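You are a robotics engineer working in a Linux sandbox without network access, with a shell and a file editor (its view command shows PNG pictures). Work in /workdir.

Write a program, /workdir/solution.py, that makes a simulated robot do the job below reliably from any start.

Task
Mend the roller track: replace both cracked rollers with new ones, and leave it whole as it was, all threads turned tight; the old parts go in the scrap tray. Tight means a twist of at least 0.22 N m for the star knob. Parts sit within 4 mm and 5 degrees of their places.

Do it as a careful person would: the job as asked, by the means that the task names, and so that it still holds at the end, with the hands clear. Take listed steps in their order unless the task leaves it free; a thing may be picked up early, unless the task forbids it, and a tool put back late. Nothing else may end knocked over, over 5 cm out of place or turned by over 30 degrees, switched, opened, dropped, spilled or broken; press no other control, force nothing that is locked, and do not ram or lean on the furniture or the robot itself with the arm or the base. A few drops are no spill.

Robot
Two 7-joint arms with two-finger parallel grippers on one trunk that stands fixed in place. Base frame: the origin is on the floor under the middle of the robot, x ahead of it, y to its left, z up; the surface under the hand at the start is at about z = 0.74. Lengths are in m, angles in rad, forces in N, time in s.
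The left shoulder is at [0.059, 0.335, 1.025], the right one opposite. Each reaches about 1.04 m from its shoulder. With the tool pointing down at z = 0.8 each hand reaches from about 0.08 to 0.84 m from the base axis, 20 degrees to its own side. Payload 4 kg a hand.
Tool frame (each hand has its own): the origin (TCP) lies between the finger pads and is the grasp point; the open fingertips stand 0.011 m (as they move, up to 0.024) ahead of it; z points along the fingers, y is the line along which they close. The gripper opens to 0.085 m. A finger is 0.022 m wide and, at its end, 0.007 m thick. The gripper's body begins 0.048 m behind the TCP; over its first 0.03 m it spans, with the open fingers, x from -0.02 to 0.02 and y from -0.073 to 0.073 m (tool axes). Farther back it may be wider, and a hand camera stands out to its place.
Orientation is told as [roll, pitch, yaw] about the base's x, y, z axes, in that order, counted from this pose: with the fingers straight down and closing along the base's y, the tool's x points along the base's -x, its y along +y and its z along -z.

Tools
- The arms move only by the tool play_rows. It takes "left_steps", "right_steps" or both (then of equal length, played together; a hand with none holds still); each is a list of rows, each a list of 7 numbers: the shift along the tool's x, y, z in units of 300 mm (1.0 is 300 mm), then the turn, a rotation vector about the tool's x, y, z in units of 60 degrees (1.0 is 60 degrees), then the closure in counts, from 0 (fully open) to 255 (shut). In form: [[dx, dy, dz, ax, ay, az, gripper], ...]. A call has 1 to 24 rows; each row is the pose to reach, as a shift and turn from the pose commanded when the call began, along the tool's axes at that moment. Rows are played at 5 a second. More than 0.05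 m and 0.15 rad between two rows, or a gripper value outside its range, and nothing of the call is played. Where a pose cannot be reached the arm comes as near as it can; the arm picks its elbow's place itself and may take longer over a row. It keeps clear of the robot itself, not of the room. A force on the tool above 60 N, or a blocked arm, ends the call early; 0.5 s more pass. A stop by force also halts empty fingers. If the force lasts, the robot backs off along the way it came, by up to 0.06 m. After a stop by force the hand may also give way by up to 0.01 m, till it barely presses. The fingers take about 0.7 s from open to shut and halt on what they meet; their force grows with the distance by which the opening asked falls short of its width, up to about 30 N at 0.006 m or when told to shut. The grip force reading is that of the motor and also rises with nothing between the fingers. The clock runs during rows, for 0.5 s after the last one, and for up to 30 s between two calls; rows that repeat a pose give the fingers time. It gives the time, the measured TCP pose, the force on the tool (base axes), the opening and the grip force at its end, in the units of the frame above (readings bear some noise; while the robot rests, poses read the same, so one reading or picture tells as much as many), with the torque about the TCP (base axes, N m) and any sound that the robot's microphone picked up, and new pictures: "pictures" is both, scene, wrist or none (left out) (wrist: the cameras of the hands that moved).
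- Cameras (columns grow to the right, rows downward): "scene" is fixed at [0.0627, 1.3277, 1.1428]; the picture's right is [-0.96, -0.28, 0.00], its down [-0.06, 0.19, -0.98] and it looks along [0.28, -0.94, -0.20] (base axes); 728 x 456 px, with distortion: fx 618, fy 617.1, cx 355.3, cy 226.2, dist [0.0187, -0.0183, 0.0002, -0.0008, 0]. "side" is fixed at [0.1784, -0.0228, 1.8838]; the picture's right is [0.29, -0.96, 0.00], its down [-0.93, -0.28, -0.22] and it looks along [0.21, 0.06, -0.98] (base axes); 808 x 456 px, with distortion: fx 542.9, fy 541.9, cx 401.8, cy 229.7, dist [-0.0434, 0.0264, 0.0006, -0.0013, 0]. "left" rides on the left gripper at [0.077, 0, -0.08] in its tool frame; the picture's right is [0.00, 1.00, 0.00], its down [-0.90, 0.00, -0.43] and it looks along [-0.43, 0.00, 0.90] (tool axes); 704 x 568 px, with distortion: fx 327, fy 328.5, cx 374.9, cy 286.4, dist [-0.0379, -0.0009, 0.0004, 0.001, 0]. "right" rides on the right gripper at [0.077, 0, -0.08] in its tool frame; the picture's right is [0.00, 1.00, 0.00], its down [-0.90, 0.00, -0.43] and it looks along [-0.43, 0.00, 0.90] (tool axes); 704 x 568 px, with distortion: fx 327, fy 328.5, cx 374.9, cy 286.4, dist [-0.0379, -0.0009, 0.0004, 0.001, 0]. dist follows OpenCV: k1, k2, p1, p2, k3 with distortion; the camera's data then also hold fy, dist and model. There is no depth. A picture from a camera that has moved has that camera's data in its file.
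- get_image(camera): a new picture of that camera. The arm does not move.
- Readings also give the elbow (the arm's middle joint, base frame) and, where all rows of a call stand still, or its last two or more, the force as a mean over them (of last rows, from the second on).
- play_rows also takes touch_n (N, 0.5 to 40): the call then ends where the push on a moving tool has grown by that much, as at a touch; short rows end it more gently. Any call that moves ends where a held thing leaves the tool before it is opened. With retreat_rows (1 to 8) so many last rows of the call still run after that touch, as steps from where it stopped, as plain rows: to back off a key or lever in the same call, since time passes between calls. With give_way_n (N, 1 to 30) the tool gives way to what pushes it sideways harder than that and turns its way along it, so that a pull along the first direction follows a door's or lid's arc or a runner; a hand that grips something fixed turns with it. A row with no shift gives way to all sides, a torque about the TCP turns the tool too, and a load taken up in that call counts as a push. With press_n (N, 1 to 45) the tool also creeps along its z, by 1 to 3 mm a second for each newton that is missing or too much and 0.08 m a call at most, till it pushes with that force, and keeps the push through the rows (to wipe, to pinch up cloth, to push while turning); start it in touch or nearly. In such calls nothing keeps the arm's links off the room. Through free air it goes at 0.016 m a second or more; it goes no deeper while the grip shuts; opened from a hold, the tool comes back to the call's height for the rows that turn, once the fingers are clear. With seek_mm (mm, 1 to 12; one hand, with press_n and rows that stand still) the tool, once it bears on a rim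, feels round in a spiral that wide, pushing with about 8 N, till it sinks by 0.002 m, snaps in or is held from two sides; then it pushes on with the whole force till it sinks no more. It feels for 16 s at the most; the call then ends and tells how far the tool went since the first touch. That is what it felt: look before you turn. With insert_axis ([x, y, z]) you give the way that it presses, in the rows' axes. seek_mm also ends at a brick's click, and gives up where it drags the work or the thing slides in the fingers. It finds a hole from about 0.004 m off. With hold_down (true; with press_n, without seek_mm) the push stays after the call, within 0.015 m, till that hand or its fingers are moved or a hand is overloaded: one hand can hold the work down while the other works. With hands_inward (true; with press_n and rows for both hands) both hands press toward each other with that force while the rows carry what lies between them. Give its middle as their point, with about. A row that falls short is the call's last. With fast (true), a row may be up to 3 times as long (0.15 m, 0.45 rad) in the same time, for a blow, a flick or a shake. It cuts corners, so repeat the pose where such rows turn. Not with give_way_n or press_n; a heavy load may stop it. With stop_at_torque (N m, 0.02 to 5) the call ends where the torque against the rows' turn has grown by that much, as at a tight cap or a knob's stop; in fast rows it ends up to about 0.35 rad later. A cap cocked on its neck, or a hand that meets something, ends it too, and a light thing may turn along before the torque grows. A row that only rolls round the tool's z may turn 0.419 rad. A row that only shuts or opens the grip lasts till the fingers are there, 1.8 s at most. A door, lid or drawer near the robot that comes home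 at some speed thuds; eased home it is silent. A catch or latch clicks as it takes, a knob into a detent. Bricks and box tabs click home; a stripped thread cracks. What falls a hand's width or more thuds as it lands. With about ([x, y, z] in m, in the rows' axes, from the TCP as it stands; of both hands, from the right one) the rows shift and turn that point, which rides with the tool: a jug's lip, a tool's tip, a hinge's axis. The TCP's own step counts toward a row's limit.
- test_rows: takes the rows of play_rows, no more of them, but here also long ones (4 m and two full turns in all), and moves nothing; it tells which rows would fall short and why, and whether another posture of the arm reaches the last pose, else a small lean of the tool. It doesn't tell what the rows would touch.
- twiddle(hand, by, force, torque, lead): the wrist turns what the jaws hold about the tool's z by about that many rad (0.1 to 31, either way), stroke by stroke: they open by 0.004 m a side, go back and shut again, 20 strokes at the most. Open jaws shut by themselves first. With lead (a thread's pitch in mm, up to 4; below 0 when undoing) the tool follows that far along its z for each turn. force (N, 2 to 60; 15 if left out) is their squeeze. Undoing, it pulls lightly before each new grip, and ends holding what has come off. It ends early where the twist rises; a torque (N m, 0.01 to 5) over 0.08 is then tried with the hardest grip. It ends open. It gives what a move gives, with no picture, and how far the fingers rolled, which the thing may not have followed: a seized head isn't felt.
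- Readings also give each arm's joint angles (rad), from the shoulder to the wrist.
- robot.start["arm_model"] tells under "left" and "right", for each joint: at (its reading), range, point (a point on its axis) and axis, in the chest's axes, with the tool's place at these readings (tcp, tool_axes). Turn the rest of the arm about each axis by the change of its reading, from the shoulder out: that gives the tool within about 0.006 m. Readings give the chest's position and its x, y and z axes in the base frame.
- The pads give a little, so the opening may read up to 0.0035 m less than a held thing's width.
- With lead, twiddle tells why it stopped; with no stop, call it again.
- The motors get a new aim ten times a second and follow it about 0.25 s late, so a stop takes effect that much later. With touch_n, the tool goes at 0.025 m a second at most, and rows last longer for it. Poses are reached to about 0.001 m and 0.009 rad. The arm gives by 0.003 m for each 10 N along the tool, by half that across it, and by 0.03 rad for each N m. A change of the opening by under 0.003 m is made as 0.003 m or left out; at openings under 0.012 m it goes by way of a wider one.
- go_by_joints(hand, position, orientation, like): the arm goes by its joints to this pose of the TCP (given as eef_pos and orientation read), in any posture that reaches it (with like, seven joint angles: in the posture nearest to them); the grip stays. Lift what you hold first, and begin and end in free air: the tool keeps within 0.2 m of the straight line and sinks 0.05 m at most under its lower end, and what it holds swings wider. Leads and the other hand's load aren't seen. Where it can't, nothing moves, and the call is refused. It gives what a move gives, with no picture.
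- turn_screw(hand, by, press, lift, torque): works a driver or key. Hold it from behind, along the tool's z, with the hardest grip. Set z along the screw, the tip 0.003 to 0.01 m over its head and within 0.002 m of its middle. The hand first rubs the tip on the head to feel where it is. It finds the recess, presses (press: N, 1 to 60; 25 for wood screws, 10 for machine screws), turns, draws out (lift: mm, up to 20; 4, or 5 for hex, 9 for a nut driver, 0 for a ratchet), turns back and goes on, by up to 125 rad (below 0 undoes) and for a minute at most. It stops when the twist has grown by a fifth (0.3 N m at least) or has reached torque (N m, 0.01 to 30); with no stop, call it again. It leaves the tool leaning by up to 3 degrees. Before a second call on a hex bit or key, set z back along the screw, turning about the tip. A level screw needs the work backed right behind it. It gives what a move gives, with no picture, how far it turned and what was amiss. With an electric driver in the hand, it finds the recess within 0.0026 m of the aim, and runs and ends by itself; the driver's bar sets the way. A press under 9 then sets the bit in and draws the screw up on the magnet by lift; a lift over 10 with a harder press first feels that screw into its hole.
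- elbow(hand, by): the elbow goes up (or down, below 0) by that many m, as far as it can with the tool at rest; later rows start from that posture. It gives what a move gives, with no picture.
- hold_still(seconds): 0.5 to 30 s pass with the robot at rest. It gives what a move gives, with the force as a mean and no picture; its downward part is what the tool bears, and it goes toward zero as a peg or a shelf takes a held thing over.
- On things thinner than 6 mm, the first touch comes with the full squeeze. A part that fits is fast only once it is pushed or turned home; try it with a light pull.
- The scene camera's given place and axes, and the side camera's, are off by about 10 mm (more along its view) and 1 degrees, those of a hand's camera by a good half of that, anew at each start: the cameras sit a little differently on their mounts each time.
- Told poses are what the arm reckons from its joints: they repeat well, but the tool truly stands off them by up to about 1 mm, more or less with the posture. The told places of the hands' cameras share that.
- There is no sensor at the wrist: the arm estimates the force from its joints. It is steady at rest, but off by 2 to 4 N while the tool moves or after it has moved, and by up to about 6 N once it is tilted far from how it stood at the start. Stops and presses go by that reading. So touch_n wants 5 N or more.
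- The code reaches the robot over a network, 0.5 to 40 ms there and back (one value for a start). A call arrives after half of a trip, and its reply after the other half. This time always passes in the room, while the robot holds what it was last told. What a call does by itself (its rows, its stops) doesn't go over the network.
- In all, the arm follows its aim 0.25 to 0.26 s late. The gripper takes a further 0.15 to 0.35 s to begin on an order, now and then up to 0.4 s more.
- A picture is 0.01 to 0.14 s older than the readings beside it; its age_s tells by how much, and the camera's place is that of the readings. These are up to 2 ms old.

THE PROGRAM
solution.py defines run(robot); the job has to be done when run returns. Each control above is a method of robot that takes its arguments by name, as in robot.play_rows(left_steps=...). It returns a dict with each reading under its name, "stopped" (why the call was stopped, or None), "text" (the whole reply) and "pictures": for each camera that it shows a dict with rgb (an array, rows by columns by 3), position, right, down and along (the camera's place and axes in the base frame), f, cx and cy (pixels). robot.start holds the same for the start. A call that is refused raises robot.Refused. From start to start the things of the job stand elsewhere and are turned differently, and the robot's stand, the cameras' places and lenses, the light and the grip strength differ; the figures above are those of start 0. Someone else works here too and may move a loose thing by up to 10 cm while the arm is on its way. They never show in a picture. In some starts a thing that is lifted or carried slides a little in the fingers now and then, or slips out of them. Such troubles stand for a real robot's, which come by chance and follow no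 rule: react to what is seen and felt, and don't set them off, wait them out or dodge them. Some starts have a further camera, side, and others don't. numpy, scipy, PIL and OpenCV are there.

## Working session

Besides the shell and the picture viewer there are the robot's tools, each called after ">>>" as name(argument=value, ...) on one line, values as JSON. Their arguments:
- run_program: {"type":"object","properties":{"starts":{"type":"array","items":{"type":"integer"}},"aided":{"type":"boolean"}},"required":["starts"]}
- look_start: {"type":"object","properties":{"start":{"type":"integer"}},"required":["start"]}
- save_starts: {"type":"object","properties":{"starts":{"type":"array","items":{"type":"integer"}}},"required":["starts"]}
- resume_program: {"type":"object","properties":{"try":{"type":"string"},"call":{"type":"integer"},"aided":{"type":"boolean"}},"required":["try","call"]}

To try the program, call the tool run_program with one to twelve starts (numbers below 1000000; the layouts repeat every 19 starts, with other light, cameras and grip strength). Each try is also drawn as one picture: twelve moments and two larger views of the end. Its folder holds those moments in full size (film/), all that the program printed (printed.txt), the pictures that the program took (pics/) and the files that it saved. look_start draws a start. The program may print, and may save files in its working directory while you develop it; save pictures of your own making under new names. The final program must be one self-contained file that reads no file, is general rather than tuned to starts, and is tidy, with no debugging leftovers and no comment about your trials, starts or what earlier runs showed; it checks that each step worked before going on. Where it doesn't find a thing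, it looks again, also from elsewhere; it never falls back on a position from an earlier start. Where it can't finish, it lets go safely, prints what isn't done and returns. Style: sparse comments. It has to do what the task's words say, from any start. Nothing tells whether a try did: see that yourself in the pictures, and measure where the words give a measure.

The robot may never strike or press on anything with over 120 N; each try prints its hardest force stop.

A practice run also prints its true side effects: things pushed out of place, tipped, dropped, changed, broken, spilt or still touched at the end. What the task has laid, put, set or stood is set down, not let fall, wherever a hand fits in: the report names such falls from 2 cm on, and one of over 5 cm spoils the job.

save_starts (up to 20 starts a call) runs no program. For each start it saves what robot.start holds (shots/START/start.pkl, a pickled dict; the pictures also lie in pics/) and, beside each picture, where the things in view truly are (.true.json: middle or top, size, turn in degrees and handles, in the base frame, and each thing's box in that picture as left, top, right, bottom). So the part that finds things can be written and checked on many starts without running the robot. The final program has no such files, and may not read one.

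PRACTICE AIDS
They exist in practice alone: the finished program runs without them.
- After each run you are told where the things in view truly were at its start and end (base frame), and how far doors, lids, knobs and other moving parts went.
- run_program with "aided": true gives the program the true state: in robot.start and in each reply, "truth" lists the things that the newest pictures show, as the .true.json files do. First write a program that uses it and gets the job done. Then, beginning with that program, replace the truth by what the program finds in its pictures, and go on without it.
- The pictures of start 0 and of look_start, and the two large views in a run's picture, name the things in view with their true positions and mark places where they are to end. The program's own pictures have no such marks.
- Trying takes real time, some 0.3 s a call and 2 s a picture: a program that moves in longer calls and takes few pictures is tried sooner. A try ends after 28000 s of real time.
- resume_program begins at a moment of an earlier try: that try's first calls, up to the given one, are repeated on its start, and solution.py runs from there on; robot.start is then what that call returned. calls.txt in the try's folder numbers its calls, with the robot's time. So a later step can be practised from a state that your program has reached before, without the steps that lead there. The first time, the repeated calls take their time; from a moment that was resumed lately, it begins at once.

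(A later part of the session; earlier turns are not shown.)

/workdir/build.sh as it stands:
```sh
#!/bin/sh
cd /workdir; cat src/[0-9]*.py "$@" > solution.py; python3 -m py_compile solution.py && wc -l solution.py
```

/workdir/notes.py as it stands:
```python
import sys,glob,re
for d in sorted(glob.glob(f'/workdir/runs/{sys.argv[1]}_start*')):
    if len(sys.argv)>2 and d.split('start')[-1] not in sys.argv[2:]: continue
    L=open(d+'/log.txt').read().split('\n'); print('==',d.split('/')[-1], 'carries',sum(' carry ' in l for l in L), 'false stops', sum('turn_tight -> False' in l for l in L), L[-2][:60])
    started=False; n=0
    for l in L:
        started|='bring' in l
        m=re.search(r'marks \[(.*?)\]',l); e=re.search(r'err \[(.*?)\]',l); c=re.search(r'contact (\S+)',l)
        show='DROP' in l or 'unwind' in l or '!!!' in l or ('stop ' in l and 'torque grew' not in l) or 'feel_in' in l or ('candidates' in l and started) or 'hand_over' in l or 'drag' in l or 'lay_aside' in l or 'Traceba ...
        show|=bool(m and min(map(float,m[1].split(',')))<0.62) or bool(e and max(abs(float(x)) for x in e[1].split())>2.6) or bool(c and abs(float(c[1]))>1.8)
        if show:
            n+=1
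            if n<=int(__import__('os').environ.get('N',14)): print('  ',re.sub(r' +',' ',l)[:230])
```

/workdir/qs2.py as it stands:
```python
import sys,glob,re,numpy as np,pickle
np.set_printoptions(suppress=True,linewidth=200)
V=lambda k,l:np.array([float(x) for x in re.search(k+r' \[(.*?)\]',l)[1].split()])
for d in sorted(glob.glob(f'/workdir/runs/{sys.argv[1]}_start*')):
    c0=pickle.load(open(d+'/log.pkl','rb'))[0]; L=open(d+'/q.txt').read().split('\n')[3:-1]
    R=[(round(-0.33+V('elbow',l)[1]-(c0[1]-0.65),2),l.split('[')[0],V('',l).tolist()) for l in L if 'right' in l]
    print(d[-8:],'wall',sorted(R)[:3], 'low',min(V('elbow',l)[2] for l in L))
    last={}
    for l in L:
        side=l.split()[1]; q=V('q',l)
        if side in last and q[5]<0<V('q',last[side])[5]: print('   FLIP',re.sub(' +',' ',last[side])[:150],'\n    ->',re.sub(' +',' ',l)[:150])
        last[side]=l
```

```bash
cd /workdir; N=10 python3 notes.py 028; cat runs/028_start*/printed.txt | head; python3 qs2.py 028 2>&1 | tail -14
```

```text
== 028_start406 carries 12 false stops 0  1226  END 1215 s real
== 028_start407 carries 12 false stops 0  1270  END 1281 s real
    8 unwind
== 028_start408 carries 12 false stops 2  1321  END 1327 s real
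    708 candidates -> [(0.64, [156, 150, 15], 0)]
    1153 feel_in -> 0.0057
== 028_start409 carries 12 false stops 0  1228  END 1215 s real
== 028_start410 carries 14 false stops 0  1337  END 1323 s real
    783 stop left route rail stopped in row 4 (left hand): the held thing left the tool; the commanded pose is now the at [-0.103 0.068 0.119] w 0.0 post [ 0.45 0.78 -0.41 0.69] q [ 0.31 0.51 -0.19 1.86 0.14 0.78 0.44]
    785 !!! route Retry it slipped out picture 87
    795 candidates -> [(0.9, [-85, 104, 69], 83)]
    806 candidates -> [(0.89, [-33, 14, 75], 64)]
    816 candidates -> [(0.95, [-85, 104, 71], 65)]
    826 candidates -> [(0.93, [-86, 106, 68], 97)]
== 028_start411 carries 12 false stops 0  1236  END 1217 s real
== 028_start412 carries 12 false stops 0  1243  END 1225 s real
== 028_start413 carries 12 false stops 0  1266  END 1291 s real
== 028_start414 carries 14 false stops 0  1329  END 1320 s real
    466 stop left lift rail stopped in row 5 (left hand): the held thing left the tool; the commanded pose is now the at [0.1 0. 0.126] w 0.0 post [ 0.69 1.37 -0.98 0.98] q [ 0.7 1.03 0.2 0.76 -0.17 1.37 1. ]
    468 !!! lift Retry it slipped out picture 41
    484 candidates -> [(0.92, [100, -1, 64], 0)]
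    495 candidates -> [(0.85, [100, -1, 65], 1), (0.32, [110, -90, 42], 73)]
    847 !!! take Retry it is not where it was seen picture 96
    854 candidates -> [(0.96, [24, -537, 14], 2)]
== 028_start415 carries 12 false stops 0  1598  END 1522 s real
== 028_start416 carries 12 false stops 0  1220  END 1191 s real
== 028_start417 carries 12 false stops 0  1228  END 1231 s real
    8 unwind
start406 wall [(np.float64(0.2), '815 right play route  ', [0.09, -0.55, 0.11]), (np.float64(0.2), '816 right play locate rail ', [0.09, -0.55, 0.11]), (np.float64(0.2), '826 right play take rail ', [0.11, -0.5, 0.03])] low 0.14
start407 wall [(np.float64(0.18), '847 right play route  ', [0.09, -0.55, 0.11]), (np.float64(0.18), '848 right play locate rail ', [0.1, -0.55, 0.11]), (np.float64(0.19), '852 right play take rail ', [0.11, -0.5, 0.06])] low 0.13
start408 wall [(np.float64(0.21), '1095 right play route  ', [0.22, -0.47, 0.11]), (np.float64(0.21), '1096 right play locate star knob ', [0.22, -0.47, 0.11]), (np.float64(0.21), '790 right play route  ', [0.05, -0.55, 0.11])] low 0.11
start409 wall [(np.float64(0.17), '827 right play route  ', [0.1, -0.55, 0.11]), (np.float64(0.18), '828 right play locate rail ', [0.1, -0.55, 0.11]), (np.float64(0.19), '834 right play take rail ', [0.11, -0.5, 0.06])] low 0.14
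start410 wall [(np.float64(0.16), '921 right play route  ', [0.11, -0.54, 0.11]), (np.float64(0.16), '922 right play locate rail ', [0.11, -0.54, 0.11]), (np.float64(0.18), '483 right play route  ', [0.11, -0.54, 0.11])] low 0.14
start411 wall [(np.float64(0.16), '813 right play route  ', [0.09, -0.55, 0.11]), (np.float64(0.16), '814 right play locate rail ', [0.09, -0.55, 0.11]), (np.float64(0.18), '816 right play route  ', [0.11, -0.5, 0.08])] low 0.14
start412 wall [(np.float64(0.19), '884 right play take star knob ', [-0.12, -0.52, 0.03]), (np.float64(0.19), '885 right play take star knob ', [-0.11, -0.52, 0.03]), (np.float64(0.19), '886 right play take star knob ', [-0.11, -0.52, 0.03])] low 0.13
start413 wall [(np.float64(0.2), '777 right play locate rail ', [0.06, -0.55, 0.11]), (np.float64(0.2), '777 right play route  ', [0.06, -0.55, 0.11]), (np.float64(0.21), '555 right play route  ', [0.06, -0.55, 0.11])] low 0.12
start414 wall [(np.float64(0.19), '411 right play route star knob ', [-0.11, -0.23, 0.09]), (np.float64(0.24), '859 right play route  ', [0.05, -0.55, 0.11]), (np.float64(0.24), '860 right play locate rail ', [0.05, -0.55, 0.11])] low 0.12
start415 wall [(np.float64(0.14), '1290 right play route  ', [-0.04, -0.23, 0.07]), (np.float64(0.14), '463 right play route star knob ', [-0.03, -0.2, 0.04]), (np.float64(0.2), '1002 right play route  ', [0.04, -0.55, 0.11])] low 0.13
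start416 wall [(np.float64(0.19), '806 right play route  ', [0.09, -0.55, 0.11]), (np.float64(0.19), '807 right play locate rail ', [0.09, -0.55, 0.11]), (np.float64(0.2), '811 right play take rail ', [0.11, -0.5, 0.06])] low 0.13
start417 wall [(np.float64(0.13), '824 right play route  ', [0.1, -0.55, 0.11]), (np.float64(0.13), '825 right play locate rail ', [0.1, -0.55, 0.11]), (np.float64(0.14), '828 right play route  ', [0.1, -0.5, 0.08])] low 0.14
```

View /workdir/runs/028_start415/film.png

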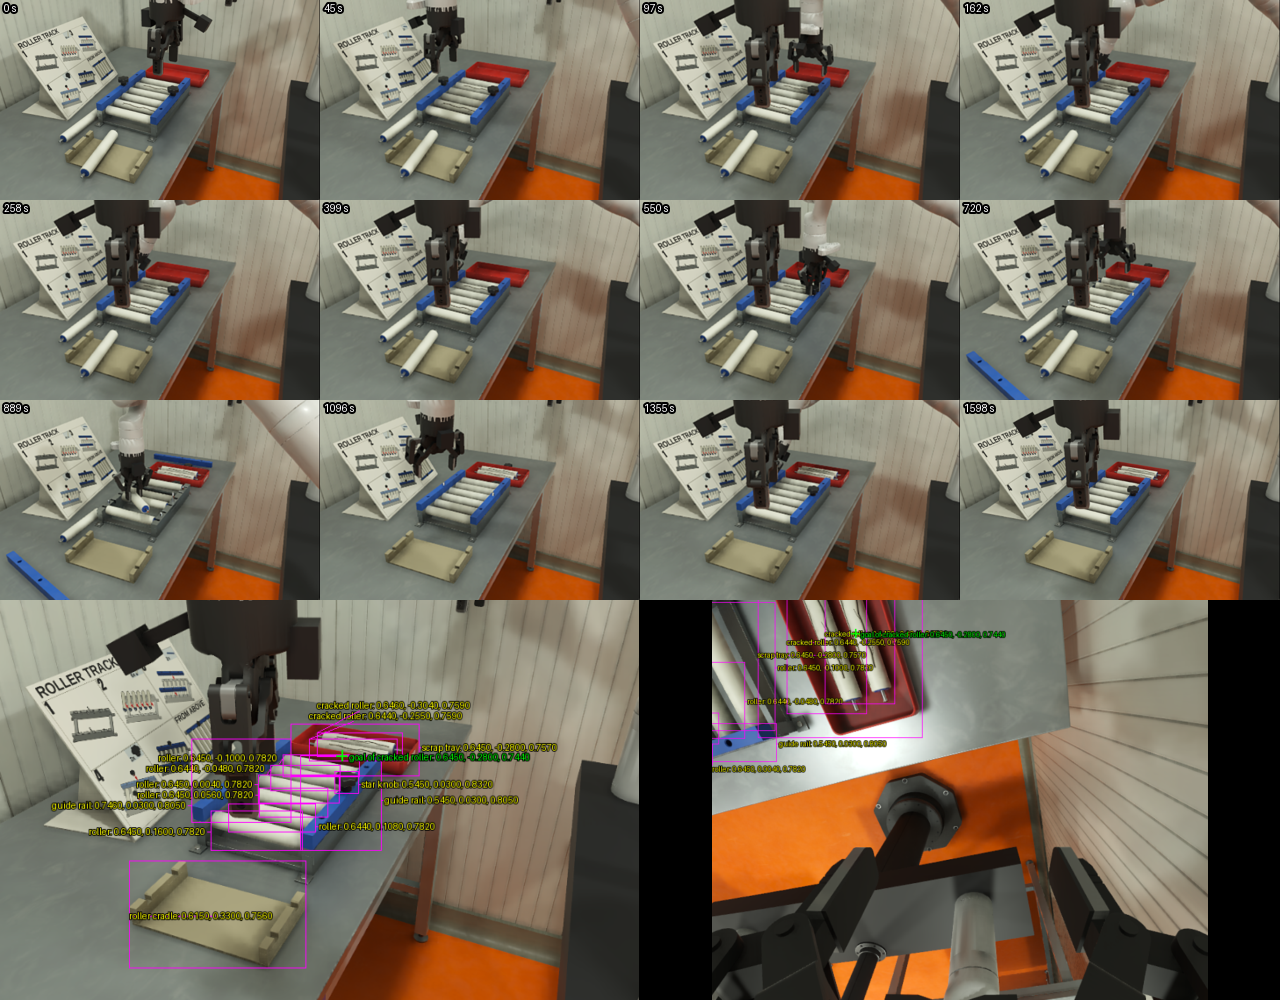

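```bash
cd /workdir && sed -i 's/CHANCE = .*/CHANCE = dict(Knob=0.55, Rail=0.2, Roller=0.1)/' x_stress.py && ./build.sh tail.py x_stress.py; cat notes2.py
```

```text
1482 solution.py
import sys,glob,re
for d in sorted(glob.glob(f'/workdir/runs/{sys.argv[1]}_start*')):
    if len(sys.argv)>2 and d.split('start')[-1] not in sys.argv[2:]: continue
    L=open(d+'/log.txt').read().split('\n'); print('==',d.split('/')[-1],L[-3][:70])
    segs=[]
    for l in L:
        if re.match(r' *\d+ +bring',l): segs.append([l])
        elif segs: segs[-1].append(l)
    for g in segs:
        k=[i for i,l in enumerate(g) if 'DROP' in l]
        if not k and not any('!!!' in l for l in g): continue
        g2=g[k[0]:] if k else g; loc=[l for l in g2 if 'located' in l]
        first=re.sub(' +',' ',loc[0].split('located')[1].split('marks')[0]) if loc else 'NOT FOUND'
        code=''.join({'carry':'c','drag':'D','hand_over':'H','lay_aside':'L','unwind':'U','!!!':'!','stop':'s'}.get(l.split()[1],'') if len(l.split())>1 and 'torque grew' not in l and 'left the tool' not in l else '' for l in g2)
        print('  ',g2[0].split()[0],int(g[-1].split()[0] if g[-1].split() and g[-1].split()[0].isdigit() else g[-2].split()[0])-int(g2[0].split()[0]),'s',first,code)
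```

>>> run_program(starts=[418,419,420,421,422,423,424,425,426,427,428,429], aided=true)

```text
start 418: the program ran to its end; ended at 1527 s after 840 calls; force stops 0; side effects: none; picture: runs/029_start418/film.png
truly, at the start (base frame, m): roller middle [0.445, 0.11, 0.782], turned -90.0 degrees; roller middle [0.461, 0.444, 0.758], turned 135.0 degrees; roller middle [0.445, 0.006, 0.782], turned -90.0 degrees; roller middle [0.445, -0.046, 0.782], turned -90.0 degrees; roller middle [0.426, 0.294, 0.766], turned -115.0 degrees; roller middle [0.445, -0.15, 0.782], turned -90.0 degrees; guide rail middle [0.345, -0.02, 0.805], turned -90.0 degrees; guide rail middle [0.545, -0.02, 0.805], turned -90.0 degrees; star knob middle [0.345, -0.02, 0.832], turned -90.0 degrees; star knob middle [0.545, -0.02, 0.832], turned -90.0 degrees; cracked roller middle [0.445, 0.058, 0.782], turned -90.0 degrees; cracked roller middle [0.445, -0.098, 0.782], turned -90.0 degrees; track scrap top [0.445, -0.33, 0.744], turned -90.0 degrees; scrap tray middle [0.445, -0.33, 0.757], turned -90.0 degrees; roller cradle middle [0.44, 0.324, 0.756], turned -115.0 degrees; leaflet middle [0.782, -0.058, 0.873], turned -96.0 degrees
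truly, at the end (base frame, m): roller middle [0.445, 0.11, 0.782], turned -90.0 degrees; roller middle [0.445, 0.058, 0.782], turned 90.0 degrees; roller middle [0.445, 0.006, 0.782], turned -90.0 degrees; roller middle [0.445, -0.046, 0.782], turned -90.0 degrees; roller middle [0.445, -0.098, 0.782], turned -90.0 degrees; roller middle [0.445, -0.15, 0.782], turned -90.0 degrees; guide rail middle [0.345, -0.021, 0.805], turned -90.0 degrees; guide rail middle [0.545, -0.019, 0.805], turned -90.0 degrees; star knob middle [0.526, -0.508, 0.758], turned -173.0 degrees; star knob middle [0.651, -0.419, 0.754], turned 60.0 degrees; cracked roller middle [0.445, -0.305, 0.759], turned -90.0 degrees; cracked roller middle [0.444, -0.355, 0.759], turned -90.0 degrees; track scrap top [0.445, -0.33, 0.744], turned -90.0 degrees; roller cradle middle [0.44, 0.324, 0.756], turned -115.0 degrees; scrap tray middle [0.445, -0.33, 0.757], turned -90.0 degrees
Stopped: the star knob could not be placed. Not done: turn the knobs tight.

start 419: the program ran to its end; ended at 1286 s after 734 calls; force stops 0; side effects: none; picture: runs/029_start419/film.png
truly, at the start (base frame, m): roller middle [0.395, 0.11, 0.782], turned -90.0 degrees; roller middle [0.39, 0.407, 0.755], turned 56.0 degrees; roller middle [0.395, 0.006, 0.782], turned -90.0 degrees; roller middle [0.395, -0.046, 0.782], turned -90.0 degrees; roller middle [0.376, 0.246, 0.766], turned -91.0 degrees; roller middle [0.395, -0.15, 0.782], turned -90.0 degrees; guide rail middle [0.295, -0.02, 0.805], turned -90.0 degrees; guide rail middle [0.495, -0.02, 0.805], turned -90.0 degrees; star knob middle [0.295, -0.02, 0.832], turned -90.0 degrees; star knob middle [0.495, -0.02, 0.832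], turned -90.0 degrees; cracked roller middle [0.395, 0.058, 0.782], turned -90.0 degrees; cracked roller middle [0.395, -0.098, 0.782], turned -90.0 degrees; track scrap top [0.395, -0.33, 0.744], turned -90.0 degrees; roller cradle middle [0.377, 0.278, 0.756], turned -91.0 degrees; scrap tray middle [0.395, -0.33, 0.757], turned -90.0 degrees; leaflet middle [0.721, -0.105, 0.873], turned -80.0 degrees
truly, at the end (base frame, m): roller middle [0.395, 0.11, 0.782], turned -90.0 degrees; roller middle [0.39, 0.407, 0.755], turned 56.0 degrees; roller middle [0.397, 0.006, 0.782], turned -90.0 degrees; roller middle [0.397, -0.046, 0.782], turned -90.0 degrees; roller middle [0.376, 0.246, 0.766], turned -91.0 degrees; roller middle [0.395, -0.15, 0.782], turned -90.0 degrees; guide rail middle [0.599, 0.441, 0.753], turned -15.0 degrees; guide rail middle [0.5, -0.52, 0.753], turned -180.0 degrees; star knob middle [0.655, -0.414, 0.758], turned -22.0 degrees; star knob middle [0.57, -0.416, 0.754], turned 74.0 degrees; cracked roller middle [0.395, 0.058, 0.782], turned -90.0 degrees; cracked roller middle [0.402, -0.245, 0.755], turned -90.0 degrees; track scrap top [0.395, -0.33, 0.744], turned -90.0 degrees; scrap tray middle [0.395, -0.33, 0.757], turned -90.0 degrees; roller cradle middle [0.377, 0.278, 0.756], turned -91.0 degrees
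Stopped: the cracked roller was not found. Not done: put the cracked rollers in the scrap tray; fit the new rollers; check the other rollers; put the rails back; turn the knobs tight.

start 420: the program ran to its end; ended at 2204 s after 689 calls; force stops 0; side effects: none; picture: runs/029_start420/film.png
truly, at the start (base frame, m): roller middle [0.395, 0.16, 0.782], turned -90.0 degrees; roller middle [0.438, 0.429, 0.758], turned -40.0 degrees; roller middle [0.395, 0.056, 0.782], turned -90.0 degrees; roller middle [0.395, 0.004, 0.782], turned -90.0 degrees; roller middle [0.436, 0.237, 0.755], turned 83.0 degrees; roller middle [0.395, -0.1, 0.782], turned -90.0 degrees; guide rail middle [0.295, 0.03, 0.805], turned -90.0 degrees; guide rail middle [0.495, 0.03, 0.805], turned -90.0 degrees; star knob middle [0.295, 0.03, 0.832], turned -90.0 degrees; star knob middle [0.495, 0.03, 0.832], turned -90.0 degrees; cracked roller middle [0.395, 0.108, 0.782], turned -90.0 degrees; cracked roller middle [0.395, -0.048, 0.782], turned -90.0 degrees; track scrap top [0.395, -0.28, 0.744], turned -90.0 degrees; leaflet middle [0.679, -0.032, 0.873], turned -99.0 degrees; scrap tray middle [0.395, -0.28, 0.757], turned -90.0 degrees; roller cradle middle [0.456, 0.318, 0.756], turned -93.0 degrees
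truly, at the end (base frame, m): roller middle [0.395, 0.16, 0.782], turned -90.0 degrees; roller middle [0.438, 0.429, 0.758], turned -40.0 degrees; roller middle [0.395, 0.056, 0.782], turned -90.0 degrees; roller middle [0.395, 0.004, 0.782], turned -90.0 degrees; roller middle [0.436, 0.237, 0.755], turned 83.0 degrees; roller middle [0.395, -0.1, 0.782], turned -90.0 degrees; guide rail middle [0.295, 0.03, 0.805], turned -90.0 degrees; guide rail middle [0.495, 0.03, 0.805], turned -90.0 degrees; star knob middle [0.295, 0.03, 0.832], turned -90.0 degrees; star knob middle [0.575, -0.243, 0.756], turned 139.0 degrees; cracked roller middle [0.395, 0.108, 0.782], turned -90.0 degrees; cracked roller middle [0.395, -0.048, 0.782], turned -90.0 degrees; track scrap top [0.393, -0.28, 0.744], turned -90.0 degrees; scrap tray middle [0.393, -0.28, 0.757], turned -90.0 degrees; roller cradle middle [0.456, 0.318, 0.756], turned -93.0 degrees
Stopped: the star knob was not found. Not done: take the knobs off; take the rails off; put the cracked rollers in the scrap tray; fit the new rollers; check the other rollers; put the rails back; turn the knobs tight.

start 421: the program ran to its end; ended at 2273 s after 727 calls; force stops 0; side effects: none; picture: runs/029_start421/film.png
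truly, at the start (base frame, m): roller middle [0.545, 0.16, 0.782], turned -90.0 degrees; roller middle [0.613, 0.415, 0.755], turned 90.0 degrees; roller middle [0.545, 0.056, 0.782], turned -90.0 degrees; roller middle [0.545, 0.004, 0.782], turned -90.0 degrees; roller middle [0.691, 0.176, 0.755], turned -177.0 degrees; roller middle [0.545, -0.1, 0.782], turned -90.0 degrees; guide rail middle [0.445, 0.03, 0.805], turned -90.0 degrees; guide rail middle [0.645, 0.03, 0.805], turned -90.0 degrees; star knob middle [0.445, 0.03, 0.832], turned -90.0 degrees; star knob middle [0.645, 0.03, 0.832], turned -90.0 degrees; cracked roller middle [0.545, 0.108, 0.782], turned -90.0 degrees; cracked roller middle [0.545, -0.048, 0.782], turned -90.0 degrees; track scrap top [0.545, -0.28, 0.744], turned -90.0 degrees; scrap tray middle [0.545, -0.28, 0.757], turned -90.0 degrees; roller cradle middle [0.545, 0.33, 0.756], turned -90.0 degrees
truly, at the end (base frame, m): roller middle [0.545, 0.16, 0.782], turned -90.0 degrees; roller middle [0.613, 0.415, 0.755], turned 90.0 degrees; roller middle [0.545, 0.056, 0.782], turned -90.0 degrees; roller middle [0.545, 0.004, 0.782], turned -90.0 degrees; roller middle [0.691, 0.176, 0.755], turned -177.0 degrees; roller middle [0.545, -0.1, 0.782], turned -90.0 degrees; guide rail middle [0.445, 0.03, 0.805], turned -90.0 degrees; guide rail middle [0.645, 0.03, 0.805], turned -90.0 degrees; star knob middle [0.221, -0.037, 0.061], turned 42.0 degrees; star knob middle [0.431, 0.451, 0.754], turned 30.0 degrees; cracked roller middle [0.545, 0.108, 0.782], turned -90.0 degrees; cracked roller middle [0.545, -0.048, 0.782], turned -90.0 degrees; track scrap top [0.545, -0.28, 0.744], turned -90.0 degrees; scrap tray middle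 [0.545, -0.28, 0.757], turned -90.0 degrees; roller cradle middle [0.545, 0.33, 0.756], turned -90.0 degrees
Stopped: the star knob was not found. Not done: take the knobs off; take the rails off; put the cracked rollers in the scrap tray; fit the new rollers; check the other rollers; put the rails back; turn the knobs tight.

start 422: the program ran to its end; ended at 1932 s after 1144 calls; force stops 0; side effects: none; picture: runs/029_start422/film.png
truly, at the start (base frame, m): roller middle [0.545, 0.16, 0.782], turned -90.0 degrees; roller middle [0.58, 0.264, 0.755], turned -86.0 degrees; roller middle [0.545, 0.056, 0.782], turned -90.0 degrees; roller middle [0.545, 0.004, 0.782], turned -90.0 degrees; roller middle [0.651, 0.49, 0.757], turned -67.0 degrees; roller middle [0.545, -0.1, 0.782], turned -90.0 degrees; guide rail middle [0.445, 0.03, 0.805], turned -90.0 degrees; guide rail middle [0.645, 0.03, 0.805], turned -90.0 degrees; star knob middle [0.445, 0.03, 0.832], turned -90.0 degrees; star knob middle [0.645, 0.03, 0.832], turned -90.0 degrees; cracked roller middle [0.545, 0.108, 0.782], turned -90.0 degrees; cracked roller middle [0.545, -0.048, 0.782], turned -90.0 degrees; track scrap top [0.545, -0.28, 0.744], turned -90.0 degrees; scrap tray middle [0.545, -0.28, 0.757], turned -90.0 degrees; roller cradle middle [0.619, 0.371, 0.756], turned -112.0 degrees; leaflet middle [0.872, -0.019, 0.873], turned -87.0 degrees
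truly, at the end (base frame, m): roller middle [0.545, 0.16, 0.782], turned -90.0 degrees; roller middle [0.545, 0.108, 0.782], turned -90.0 degrees; roller middle [0.543, 0.057, 0.782], turned -90.0 degrees; roller middle [0.544, 0.003, 0.782], turned -90.0 degrees; roller middle [0.546, -0.049, 0.782], turned -90.0 degrees; roller middle [0.545, -0.1, 0.782], turned -90.0 degrees; guide rail middle [0.445, 0.031, 0.805], turned -90.0 degrees; guide rail middle [0.645, 0.031, 0.805], turned -90.0 degrees; star knob middle [0.445, 0.03, 0.832], turned 89.0 degrees; star knob middle [0.645, 0.03, 0.832], turned -160.0 degrees; cracked roller middle [0.546, -0.255, 0.759], turned -90.0 degrees; cracked roller middle [0.545, -0.303, 0.759], turned -90.0 degrees; track scrap top [0.545, -0.28, 0.744], turned -90.0 degrees; scrap tray middle [0.545, -0.28, 0.757], turned -90.0 degrees; roller cradle middle [0.619, 0.371, 0.756], turned -112.0 degrees

start 423: the program ran to its end; ended at 1835 s after 1094 calls; force stops 0; side effects: none; picture: runs/029_start423/film.png
truly, at the start (base frame, m): roller middle [0.545, 0.06, 0.782], turned -90.0 degrees; roller middle [0.535, 0.351, 0.758], turned -114.0 degrees; roller middle [0.545, -0.044, 0.782], turned -90.0 degrees; roller middle [0.545, -0.096, 0.782], turned -90.0 degrees; roller middle [0.575, 0.214, 0.766], turned -66.0 degrees; roller middle [0.545, -0.2, 0.782], turned -90.0 degrees; guide rail middle [0.445, -0.07, 0.805], turned -90.0 degrees; guide rail middle [0.645, -0.07, 0.805], turned -90.0 degrees; star knob middle [0.445, -0.07, 0.832], turned -90.0 degrees; star knob middle [0.645, -0.07, 0.832], turned -90.0 degrees; cracked roller middle [0.545, 0.008, 0.782], turned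 -90.0 degrees; cracked roller middle [0.545, -0.148, 0.782], turned -90.0 degrees; track scrap top [0.545, -0.38, 0.744], turned -90.0 degrees; scrap tray middle [0.545, -0.38, 0.757], turned -90.0 degrees; roller cradle middle [0.562, 0.243, 0.756], turned -66.0 degrees
truly, at the end (base frame, m): roller middle [0.545, 0.06, 0.782], turned -90.0 degrees; roller middle [0.545, 0.008, 0.782], turned -90.0 degrees; roller middle [0.545, -0.044, 0.782], turned -90.0 degrees; roller middle [0.545, -0.095, 0.782], turned -90.0 degrees; roller middle [0.545, -0.147, 0.782], turned -90.0 degrees; roller middle [0.545, -0.2, 0.782], turned -90.0 degrees; guide rail middle [0.445, -0.07, 0.805], turned -90.0 degrees; guide rail middle [0.645, -0.069, 0.805], turned -90.0 degrees; star knob middle [0.445, -0.07, 0.832], turned 176.0 degrees; star knob middle [0.645, -0.07, 0.832], turned -60.0 degrees; cracked roller middle [0.544, -0.403, 0.759], turned -90.0 degrees; cracked roller middle [0.546, -0.356, 0.759], turned -90.0 degrees; track scrap top [0.545, -0.38, 0.744], turned -90.0 degrees; scrap tray middle [0.545, -0.38, 0.757], turned -90.0 degrees; roller cradle middle [0.562, 0.243, 0.756], turned -66.0 degrees

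start 424: the program ran to its end; ended at 3041 s after 1217 calls; force stops 1, the hardest at 60 N; side effects: none; picture: runs/029_start424/film.png
truly, at the start (base frame, m): roller middle [0.495, 0.11, 0.782], turned -90.0 degrees; roller middle [0.565, 0.404, 0.758], turned -33.0 degrees; roller middle [0.495, 0.006, 0.782], turned -90.0 degrees; roller middle [0.495, -0.046, 0.782], turned -90.0 degrees; roller middle [0.477, 0.179, 0.755], turned -86.0 degrees; roller middle [0.495, -0.15, 0.782], turned -90.0 degrees; guide rail middle [0.395, -0.02, 0.805], turned -90.0 degrees; guide rail middle [0.595, -0.02, 0.805], turned -90.0 degrees; star knob middle [0.395, -0.02, 0.832], turned -90.0 degrees; star knob middle [0.595, -0.02, 0.832], turned -90.0 degrees; cracked roller middle [0.495, 0.058, 0.782], turned -90.0 degrees; cracked roller middle [0.495, -0.098, 0.782], turned -90.0 degrees; track scrap top [0.495, -0.33, 0.744], turned -90.0 degrees; scrap tray middle [0.495, -0.33, 0.757], turned -90.0 degrees; roller cradle middle [0.526, 0.302, 0.756], turned -92.0 degrees
truly, at the end (base frame, m): roller middle [0.495, 0.11, 0.782], turned -90.0 degrees; roller middle [0.495, 0.058, 0.782], turned -90.0 degrees; roller middle [0.495, 0.006, 0.782], turned -90.0 degrees; roller middle [0.494, -0.046, 0.782], turned -90.0 degrees; roller middle [0.495, -0.098, 0.782], turned -90.0 degrees; roller middle [0.495, -0.15, 0.782], turned -90.0 degrees; guide rail middle [0.395, -0.02, 0.805], turned -90.0 degrees; guide rail middle [0.579, -0.18, 0.804], turned -132.0 degrees; star knob middle [0.519, -0.218, 0.754], turned 120.0 degrees; star knob middle [0.38, -0.52, 0.754], turned 150.0 degrees; cracked roller middle [0.496,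 -0.305, 0.759], turned -90.0 degrees; cracked roller middle [0.495, -0.355, 0.759], turned -90.0 degrees; track scrap top [0.495, -0.33, 0.744], turned -90.0 degrees; scrap tray middle [0.495, -0.33, 0.757], turned -90.0 degrees; roller cradle middle [0.526, 0.302, 0.756], turned -92.0 degrees
Stopped: the star knob was not found. Not done: put the rails back; turn the knobs tight.

start 425: the program ran to its end; ended at 1324 s after 664 calls; force stops 0; side effects: track scrap was pushed out of place; picture: runs/029_start425/film.png
truly, at the start (base frame, m): roller middle [0.395, 0.11, 0.782], turned -90.0 degrees; roller middle [0.437, 0.385, 0.758], turned 173.0 degrees; roller middle [0.395, 0.006, 0.782], turned -90.0 degrees; roller middle [0.395, -0.046, 0.782], turned -90.0 degrees; roller middle [0.388, 0.243, 0.766], turned -108.0 degrees; roller middle [0.395, -0.15, 0.782], turned -90.0 degrees; guide rail middle [0.295, -0.02, 0.805], turned -90.0 degrees; guide rail middle [0.495, -0.02, 0.805], turned -90.0 degrees; star knob middle [0.295, -0.02, 0.832], turned -90.0 degrees; star knob middle [0.495, -0.02, 0.832], turned -90.0 degrees; cracked roller middle [0.395, 0.058, 0.782], turned -90.0 degrees; cracked roller middle [0.395, -0.098, 0.782], turned -90.0 degrees; track scrap top [0.395, -0.33, 0.744], turned -90.0 degrees; roller cradle middle [0.398, 0.273, 0.756], turned -108.0 degrees; leaflet middle [0.678, -0.113, 0.873], turned -82.0 degrees; scrap tray middle [0.395, -0.33, 0.757], turned -90.0 degrees
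truly, at the end (base frame, m): roller middle [0.395, 0.11, 0.782], turned -90.0 degrees; roller middle [0.437, 0.385, 0.758], turned 173.0 degrees; roller middle [0.395, 0.006, 0.782], turned -90.0 degrees; roller middle [0.395, -0.046, 0.782], turned -90.0 degrees; roller middle [0.388, 0.244, 0.766], turned -108.0 degrees; roller middle [0.398, -0.149, 0.782], turned -90.0 degrees; guide rail middle [0.561, 0.173, 0.753], turned -81.0 degrees; guide rail middle [0.502, -0.52, 0.753], turned 180.0 degrees; star knob middle [0.461, -0.195, 0.758], turned -97.0 degrees; star knob middle [0.601, -0.42, 0.754], turned 60.0 degrees; cracked roller middle [0.395, 0.058, 0.782], turned -90.0 degrees; cracked roller middle [0.395, -0.098, 0.782], turned -90.0 degrees; track scrap top [0.413, -0.282, 0.744], turned -94.0 degrees; roller cradle middle [0.398, 0.273, 0.756], turned -108.0 degrees; scrap tray middle [0.413, -0.282, 0.757], turned -94.0 degrees
Stopped: the rail could not be placed. Not done: take the rails off; put the cracked rollers in the scrap tray; fit the new rollers; check the other rollers; put the rails back; turn the knobs tight.

start 426: the program ran to its end; ended at 2233 s after 1109 calls; force stops 0; side effects: none; picture: runs/029_start426/film.png
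truly, at the start (base frame, m): roller middle [0.495, 0.21, 0.782], turned -90.0 degrees; roller middle [0.476, 0.507, 0.755], turned 68.0 degrees; roller middle [0.495, 0.106, 0.782], turned -90.0 degrees; roller middle [0.495, 0.054, 0.782], turned -90.0 degrees; roller middle [0.521, 0.289, 0.755], turned 93.0 degrees; roller middle [0.495, -0.05, 0.782], turned -90.0 degrees; guide rail middle [0.395, 0.08, 0.805], turned -90.0 degrees; guide rail middle [0.595, 0.08, 0.805], turned -90.0 degrees; star knob middle [0.395, 0.08, 0.832], turned -90.0 degrees; star knob middle [0.595, 0.08, 0.832], turned -90.0 degrees; cracked roller middle [0.495, 0.158, 0.782], turned -90.0 degrees; cracked roller middle [0.495, 0.002, 0.782], turned -90.0 degrees; track scrap top [0.495, -0.23, 0.744], turned -90.0 degrees; scrap tray middle [0.495, -0.23, 0.757], turned -90.0 degrees; roller cradle middle [0.474, 0.365, 0.756], turned -86.0 degrees
truly, at the end (base frame, m): roller middle [0.495, 0.21, 0.782], turned -90.0 degrees; roller middle [0.494, 0.002, 0.782], turned 90.0 degrees; roller middle [0.495, 0.106, 0.782], turned -90.0 degrees; roller middle [0.495, 0.054, 0.782], turned -90.0 degrees; roller middle [0.496, 0.158, 0.782], turned 90.0 degrees; roller middle [0.495, -0.05, 0.782], turned -90.0 degrees; guide rail middle [0.395, 0.08, 0.805], turned -90.0 degrees; guide rail middle [0.595, 0.08, 0.805], turned -90.0 degrees; star knob middle [0.395, 0.08, 0.832], turned 127.0 degrees; star knob middle [0.634, 0.276, 0.758], turned 44.0 degrees; cracked roller middle [0.496, -0.253, 0.759], turned -90.0 degrees; cracked roller middle [0.495, -0.205, 0.759], turned -90.0 degrees; track scrap top [0.495, -0.23, 0.744], turned -90.0 degrees; scrap tray middle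 [0.495, -0.23, 0.757], turned -90.0 degrees; roller cradle middle [0.473, 0.365, 0.756], turned -86.0 degrees
Stopped: the star knob could not be placed. Not done: turn the knobs tight.

start 427: the program ran to its end; ended at 2024 s after 732 calls; force stops 0; side effects: track knob on the floor; picture: runs/029_start427/film.png
truly, at the start (base frame, m): roller middle [0.445, 0.21, 0.782], turned -90.0 degrees; roller middle [0.336, 0.368, 0.76], turned 172.0 degrees; roller middle [0.445, 0.106, 0.782], turned -90.0 degrees; roller middle [0.445, 0.054, 0.782], turned -90.0 degrees; roller middle [0.601, 0.23, 0.755], turned 12.0 degrees; roller middle [0.445, -0.05, 0.782], turned -90.0 degrees; guide rail middle [0.345, 0.08, 0.805], turned -90.0 degrees; guide rail middle [0.545, 0.08, 0.805], turned -90.0 degrees; star knob middle [0.345, 0.08, 0.832], turned -90.0 degrees; star knob middle [0.545, 0.08, 0.832], turned -90.0 degrees; cracked roller middle [0.445, 0.158, 0.782], turned -90.0 degrees; cracked roller middle [0.445, 0.002, 0.782], turned -90.0 degrees; track scrap top [0.445, -0.23, 0.744], turned -90.0 degrees; roller cradle middle [0.37, 0.355, 0.756], turned -94.0 degrees; scrap tray middle [0.445, -0.23, 0.757], turned -90.0 degrees
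truly, at the end (base frame, m): roller middle [0.445, 0.21, 0.782], turned -90.0 degrees; roller middle [0.336, 0.368, 0.76], turned 172.0 degrees; roller middle [0.445, 0.106, 0.782], turned -90.0 degrees; roller middle [0.445, 0.054, 0.782], turned -90.0 degrees; roller middle [0.601, 0.23, 0.755], turned 12.0 degrees; roller middle [0.445, -0.05, 0.782], turned -90.0 degrees; guide rail middle [0.345, 0.08, 0.805], turned -90.0 degrees; guide rail middle [0.545, 0.08, 0.805], turned -90.0 degrees; star knob middle [0.903, -0.157, 0.016], turned 21.0 degrees; star knob middle [0.65, -0.32, 0.754], turned -120.0 degrees; cracked roller middle [0.445, 0.158, 0.782], turned -90.0 degrees; cracked roller middle [0.445, 0.002, 0.782], turned -90.0 degrees; track scrap top [0.445, -0.23, 0.744], turned -90.0 degrees; scrap tray middle [0.445, -0.23, 0.757], turned -90.0 degrees; roller cradle middle [0.37, 0.355, 0.756], turned -94.0 degrees
Stopped: the star knob was not found. Not done: take the knobs off; take the rails off; put the cracked rollers in the scrap tray; fit the new rollers; check the other rollers; put the rails back; turn the knobs tight.

start 428: the program ran to its end; ended at 1746 s after 1036 calls; force stops 0; side effects: none; picture: runs/029_start428/film.png
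truly, at the start (base frame, m): roller middle [0.495, 0.21, 0.782], turned -90.0 degrees; roller middle [0.441, 0.477, 0.758], turned 145.0 degrees; roller middle [0.495, 0.106, 0.782], turned -90.0 degrees; roller middle [0.495, 0.054, 0.782], turned -90.0 degrees; roller middle [0.457, 0.349, 0.766], turned -92.0 degrees; roller middle [0.495, -0.05, 0.782], turned -90.0 degrees; guide rail middle [0.395, 0.08, 0.805], turned -90.0 degrees; guide rail middle [0.595, 0.08, 0.805], turned -90.0 degrees; star knob middle [0.395, 0.08, 0.832], turned -90.0 degrees; star knob middle [0.595, 0.08, 0.832], turned -90.0 degrees; cracked roller middle [0.495, 0.158, 0.782], turned -90.0 degrees; cracked roller middle [0.495, 0.002, 0.782], turned -90.0 degrees; track scrap top [0.495, -0.23, 0.744], turned -90.0 degrees; roller cradle middle [0.458, 0.381, 0.756], turned -92.0 degrees; scrap tray middle [0.495, -0.23, 0.757], turned -90.0 degrees
truly, at the end (base frame, m): roller middle [0.495, 0.21, 0.782], turned -90.0 degrees; roller middle [0.495, 0.158, 0.782], turned 90.0 degrees; roller middle [0.495, 0.106, 0.782], turned -90.0 degrees; roller middle [0.495, 0.054, 0.782], turned -90.0 degrees; roller middle [0.495, 0.003, 0.782], turned -90.0 degrees; roller middle [0.495, -0.05, 0.782], turned -90.0 degrees; guide rail middle [0.395, 0.08, 0.805], turned -90.0 degrees; guide rail middle [0.595, 0.08, 0.805], turned -90.0 degrees; star knob middle [0.395, 0.08, 0.832], turned -109.0 degrees; star knob middle [0.595, 0.08, 0.832], turned -162.0 degrees; cracked roller middle [0.495, -0.205, 0.759], turned -90.0 degrees; cracked roller middle [0.495, -0.253, 0.759], turned -90.0 degrees; track scrap top [0.495, -0.23, 0.744], turned -90.0 degrees; scrap tray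 middle [0.495, -0.23, 0.757], turned -90.0 degrees; roller cradle middle [0.459, 0.381, 0.756], turned -91.0 degrees

start 429: the program ran to its end; ended at 1634 s after 997 calls; force stops 0; side effects: none; picture: runs/029_start429/film.png
truly, at the start (base frame, m): roller middle [0.545, 0.21, 0.782], turned -90.0 degrees; roller middle [0.558, 0.507, 0.757], turned -28.0 degrees; roller middle [0.545, 0.106, 0.782], turned -90.0 degrees; roller middle [0.545, 0.054, 0.782], turned -90.0 degrees; roller middle [0.61, 0.277, 0.755], turned 84.0 degrees; roller middle [0.545, -0.05, 0.782], turned -90.0 degrees; guide rail middle [0.445, 0.08, 0.805], turned -90.0 degrees; guide rail middle [0.645, 0.08, 0.805], turned -90.0 degrees; star knob middle [0.445, 0.08, 0.832], turned -90.0 degrees; star knob middle [0.645, 0.08, 0.832], turned -90.0 degrees; cracked roller middle [0.545, 0.158, 0.782], turned -90.0 degrees; cracked roller middle [0.545, 0.002, 0.782], turned -90.0 degrees; track scrap top [0.545, -0.23, 0.744], turned -90.0 degrees; scrap tray middle [0.545, -0.23, 0.757], turned -90.0 degrees
truly, at the end (base frame, m): roller middle [0.545, 0.21, 0.782], turned -90.0 degrees; roller middle [0.545, 0.158, 0.782], turned -90.0 degrees; roller middle [0.545, 0.106, 0.782], turned -90.0 degrees; roller middle [0.545, 0.054, 0.782], turned -90.0 degrees; roller middle [0.545, 0.002, 0.782], turned 90.0 degrees; roller middle [0.545, -0.05, 0.782], turned -90.0 degrees; guide rail middle [0.581, -0.167, 0.798], turned -128.0 degrees; guide rail middle [0.642, -0.128, 0.75], turned -176.0 degrees; star knob middle [0.429, -0.358, 0.754], turned -89.0 degrees; star knob middle [0.553, 0.407, 0.759], turned -158.0 degrees; cracked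 roller middle [0.545, -0.203, 0.759], turned -91.0 degrees; cracked roller middle [0.545, -0.253, 0.759], turned -90.0 degrees; track scrap top [0.545, -0.227, 0.744], turned -91.0 degrees; scrap tray middle [0.545, -0.227, 0.757], turned -91.0 degrees; roller cradle middle [0.588, 0.391, 0.756], turned -78.0 degrees
Stopped: the rail was not found. Not done: put the rails back; turn the knobs tight.
```

```bash
cd /workdir; python3 notes2.py 029
```

```text
== 029_start418 Stopped: the star knob could not be placed. Not done: turn the knobs t
   404 143 s  <star knob [ -19 -182 16] yaw -108.0 tilt 60.2>  !D
   594 72 s  <rail [ 70 -167 63] yaw 75.1 tilt 11.1>  !c
   1138 389 s  <star knob [ 43 -428 20] yaw 13.3 tilt 90.8>  !DDDDDDDDDD!
== 029_start419 Stopped: the cracked roller was not found. Not done: put the cracked r
   247 35 s  <star knob [ 175 -396 15] yaw -46.6 tilt 0.1>  !
   424 300 s  <star knob [-53 -7 64] yaw 132.7 tilt 92.5>  s!DDc
   831 455 s  <cracked roller [ 0 -79 42] yaw -0.0 tilt 0.2>  c!!
== 029_start420 Stopped: the star knob was not found. Not done: take the knobs off; ta
   260 1944 s NOT FOUND !!
== 029_start421 Stopped: the star knob was not found. Not done: take the knobs off; ta
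   439 1834 s NOT FOUND !!
== 029_start422  1928    located <star knob [100   0  92] yaw -99.9 tilt 0.0> marks [0
   441 103 s  <star knob [ 42 -103 55] yaw 0.7 tilt 128.5>  !c
   630 40 s  <rail [-80 346 11] yaw -123.9 tilt 90.0>  !
   998 119 s  <rail [ 16 -217 12] yaw 4.7 tilt 81.6>  !HDc
   1198 269 s  <star knob [ -63 -459 20] yaw 168.7 tilt 89.7>  !cc
   1501 431 s  <star knob [66 -3 60] yaw -178.6 tilt 49.4>  !Dcc
== 029_start423  1831    located <star knob [100   0  91] yaw -59.9 tilt 0.9> marks [0
   404 156 s  <star knob [-21 -50 56] yaw -12.2 tilt 127.9>  !c
   629 121 s  <rail [-100 0 65] yaw 90.0 tilt 0.8>  c!c
   1027 75 s  <rail [ 65 -480 13] yaw -0.1 tilt 0.5>  c!c
   1180 307 s  <star knob [-104 501 15] yaw -37.1 tilt 177.9>  !ccc
   1518 317 s  <star knob [ 44 -103 53] yaw -59.3 tilt 2.8>  !cc
== 029_start424 Stopped: the star knob was not found. Not done: put the rails back; tu
   394 230 s  <star knob [-61 -52 62] yaw -87.1 tilt 84.1>  !Dc
   673 67 s  <rail [-100 0 65] yaw 90.0 tilt 0.6>  cssUss!L
   981 25 s  <rail [-100 0 65] yaw 89.7 tilt 0.6>  
   1034 2007 s  <rail [ 84 -160 64] yaw 48.0 tilt 9.8>  !!
== 029_start425  1315    !!! route Retry the hand did not get there picture 60
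   415 91 s  <star knob [ 58 -208 20] yaw -90.3 tilt 90.3>  !
   611 713 s  <rail [ -1 192 61] yaw 99.7 tilt 91.2>  !HLssUs!LssUs!LssUs!LssUs!LssUs!LssUs!LssUs!LssUs!LssUs!LssUs!LssUs!LssUs!LssUs!LssUs!LssUs!LssUs!LssUs!LssUs!LssUs!LssUs!LssUs!LssUs!!LssUs!
== 029_start426 Stopped: the star knob could not be placed. Not done: turn the knobs t
   269 41 s  <star knob [ 162 -111 20] yaw -157.8 tilt 89.7>  !
   454 235 s  <star knob [-50 -51 56] yaw 166.2 tilt 122.0>  !c!c
   975 59 s  <new roller [ 8 153 63] yaw -1.9 tilt 3.3>  !c
   1187 355 s  <star knob [103 346 20] yaw 8.2 tilt 88.6>  !Dcc
   1542 691 s  <star knob [ 162 -111 20] yaw -158.0 tilt 89.4>  DDDDDDDDDDDD!
== 029_start427 Stopped: the star knob was not found. Not done: take the knobs off; ta
   544 1480 s NOT FOUND !!
== 029_start428  1741    located <star knob [100   0  91] yaw -102.1 tilt 1.7> marks [
   252 55 s  <star knob [ 21 219 18] yaw -33.7 tilt 172.8>  !
   445 220 s  <star knob [-49 1 55] yaw -7.6 tilt 126.9>  !c
   765 27 s  <rail [137 363 11] yaw 118.2 tilt 89.8>  !
   1433 313 s  <star knob [103 328 21] yaw -26.6 tilt 92.7>  !Dcc
== 029_start429 Stopped: the rail was not found. Not done: put the rails back; turn th
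   259 52 s  <star knob [ 8 327 19] yaw -98.5 tilt 2.0>  !
   456 153 s  <star knob [ -57 -174 17] yaw 45.7 tilt 61.4>  !c
   639 253 s  <rail [ 99 -209 12] yaw 3.4 tilt 90.3>  !
   1184 450 s  <rail [ 36 -247 59] yaw 52.3 tilt 4.7>  !!
```

```bash
cd /workdir && show(){ n=$(grep -n "DROP" runs/029_start$1/log.txt | tail -1 | cut -d: -f1); echo "== $1"; sed -n "$n,$((n+$2))p" runs/029_start$1/log.txt | sed -E 's/ +/ /g' | cut -c1-170; }; show 418 16; show 426 18; show 419 10
```

```text
== 418
 1138 DROP star knob at [ 78 -417 50] roll 70
 1145 !!! carry Retry it slipped out picture 113
 1156 candidates -> [(0.81, [42, -428, 16], 90), (0.36, [-198, -440, 45], 58), (0.35, [-27, -160, 22], 116), (0.31, [105, -161, 20], 90)]
 1180 candidates -> [(0.81, [43, -428, 18], 91)]
 1180 located <star knob [ 43 -428 20] yaw 13.3 tilt 90.8> marks [0.45, 0.41] err [-0.3 -0.8 2.2] true yaw -166.0 tilt 90 picture 117
 1180 drag <star knob [ 43 -428 20] yaw 13.3 tilt 90.8>
 1217 candidates -> [(0.8, [42, -462, 17], 90)]
 1217 located <star knob [ 42 -462 20] yaw 13.3 tilt 89.6> marks [0.45, 0.41] err [-1.1 -0.4 2. ] true yaw -166.0 tilt 90 picture 119
 1217 drag <star knob [ 42 -462 20] yaw 13.3 tilt 89.6>
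 1253 candidates -> [(0.83, [19, -487, 17], 90), (0.31, [36, -499, 26], 93)]
 1253 located <star knob [ 19 -487 20] yaw 13.6 tilt 90.2> marks [0.43, 0.49] err [-0.4 -1.1 2. ] true yaw -166.0 tilt 90 picture 121
 1253 drag <star knob [ 19 -487 20] yaw 13.6 tilt 90.2>
 1292 candidates -> [(0.73, [50, -484, 18], 90), (0.52, [52, -498, 17], 87)]
 1292 located <star knob [ 50 -484 20] yaw 10.5 tilt 90.5> marks [0.53, 0.52] err [-0.2 -1. 2.1] true yaw 11.0 tilt 90 picture 123
 1292 drag <star knob [ 50 -484 20] yaw 10.5 tilt 90.5>
 1331 located <star knob [ 62 -484 20] yaw 8.1 tilt 90.3> marks [0.5, 0.48] err [-0.6 -1.2 2.1] true yaw 8.0 tilt 90 picture 125
 1331 drag <star knob [ 62 -484 20] yaw 8.1 tilt 90.3>
== 426
 1187 DROP star knob at [108 370 60] roll 0
 1192 !!! carry Retry it slipped out picture 119
 1202 candidates -> [(0.68, [103, 345, 18], 83), (0.38, [-75, 155, 30], 161), (0.33, [-32, 148, 13], 68), (0.33, [-47, 164, 30], 21)]
 1228 candidates -> [(0.64, [103, 346, 19], 88), (0.36, [83, 300, 14], 48), (0.35, [98, 326, 32], 47)]
 1252 candidates -> [(0.7, [103, 346, 19], 89)]
 1273 candidates -> [(0.48, [106, 331, 21], 94), (0.4, [103, 346, 12], 62)]
 1273 located <star knob [103 346 20] yaw 8.2 tilt 88.6> marks [0.68, 0.6] err [-1.9 -0.1 1.9] true yaw 8.0 tilt 90 picture 127
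 1273 drag <star knob [103 346 20] yaw 8.2 tilt 88.6>
 1305 candidates -> [(0.74, [119, 346, 19], 88), (0.34, [89, 332, 18], 93), (0.31, [75, 302, 17], 108)]
 1305 located <star knob [119 346 20] yaw 18.2 tilt 88.3> marks [0.72, 0.58] err [-2.2 -0.1 1.9] true yaw 18.0 tilt 90 picture 129
 1305 carry <star knob [119 346 20] yaw 18.2 tilt 88.3> left w 0.04 off [-8. -5. 2.] lean 28/60 to [0.1 0.46 0.01] final False
 1339 held 0.0406 err [-1.9 -0. 1.3] true yaw 18.0 tilt 90
 1356 contact -0.6 hold [-7.6 -0. 16.4] off [ 0.4 -0.8 -0.5]
 1369 located <star knob [105 460 15] yaw 90.4 tilt 1.3> marks [0.91, 0.81] err [-2. -1.2 0.7] true yaw 30.0 tilt 0 picture 133
 1369 carry <star knob [105 460 15] yaw 90.4 tilt 1.3> left w 0.0352 off [ 0. 0. -8.] lean 1/0 to [-0.1 0. 0.1] final True
 1384 held 0.0352 err [-2.2 -1.4 0.7] true yaw 30.0 tilt 0
 1403 contact -1.0 hold [-0.3 -0.1 15.1] off [ 0.1 -1.4 -1. ]
 1514 stop left screw star knobstar knob stopped in row 20 (left hand): the torque grew by the amount asked; the commanded pose is at [-0.1 -0.002 0.106] w 0.0352 post [ 
 1527 turn_tight -> True
== 419
 424 DROP star knob at [-73 -59 118] roll 70
 428 stop right carry star knob out of reach at [-0.102 -0.051 0.129] w 0.0601 post [ 0.34 1.37 -0.03 0.37] q [ 1.59 0.9 -0.16 2.22 1.21 1.34 -0.02]
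 430 !!! carry Retry it slipped out picture 34
 444 candidates -> [(0.55, [-51, -9, 54], 97), (0.45, [-58, -2, 28], 103), (0.33, [-70, -112, 23], 65)]
 467 candidates -> [(0.41, [-51, -4, 58], 5), (0.36, [-111, -106, 99], 63), (0.32, [-118, -119, 95], 121)]
 467 located <star knob [-53 -7 64] yaw 132.7 tilt 92.5> marks [0.71, 0.91] err [-1.2 -0.6 -0.8] true yaw -47.0 tilt 93 picture 38
 467 drag <star knob [-53 -7 64] yaw 132.7 tilt 92.5>
 522 candidates -> [(0.55, [-54, 0, 54], 112), (0.3, [-124, -115, 89], 69)]
 548 candidates -> [(0.59, [-53, -1, 53], 115), (0.35, [68, 9, 70], 121), (0.34, [59, 50, 21], 70)]
 576 candidates -> [(0.69, [-54, -1, 53], 123), (0.36, [-121, 35, 89], 140)]
 576 located <star knob [-54 -1 53] yaw -156.6 tilt 122.5> marks [0.69, 0.71] err [-0.9 0.2 -0.9] true yaw -13.0 tilt 125 picture 44
```

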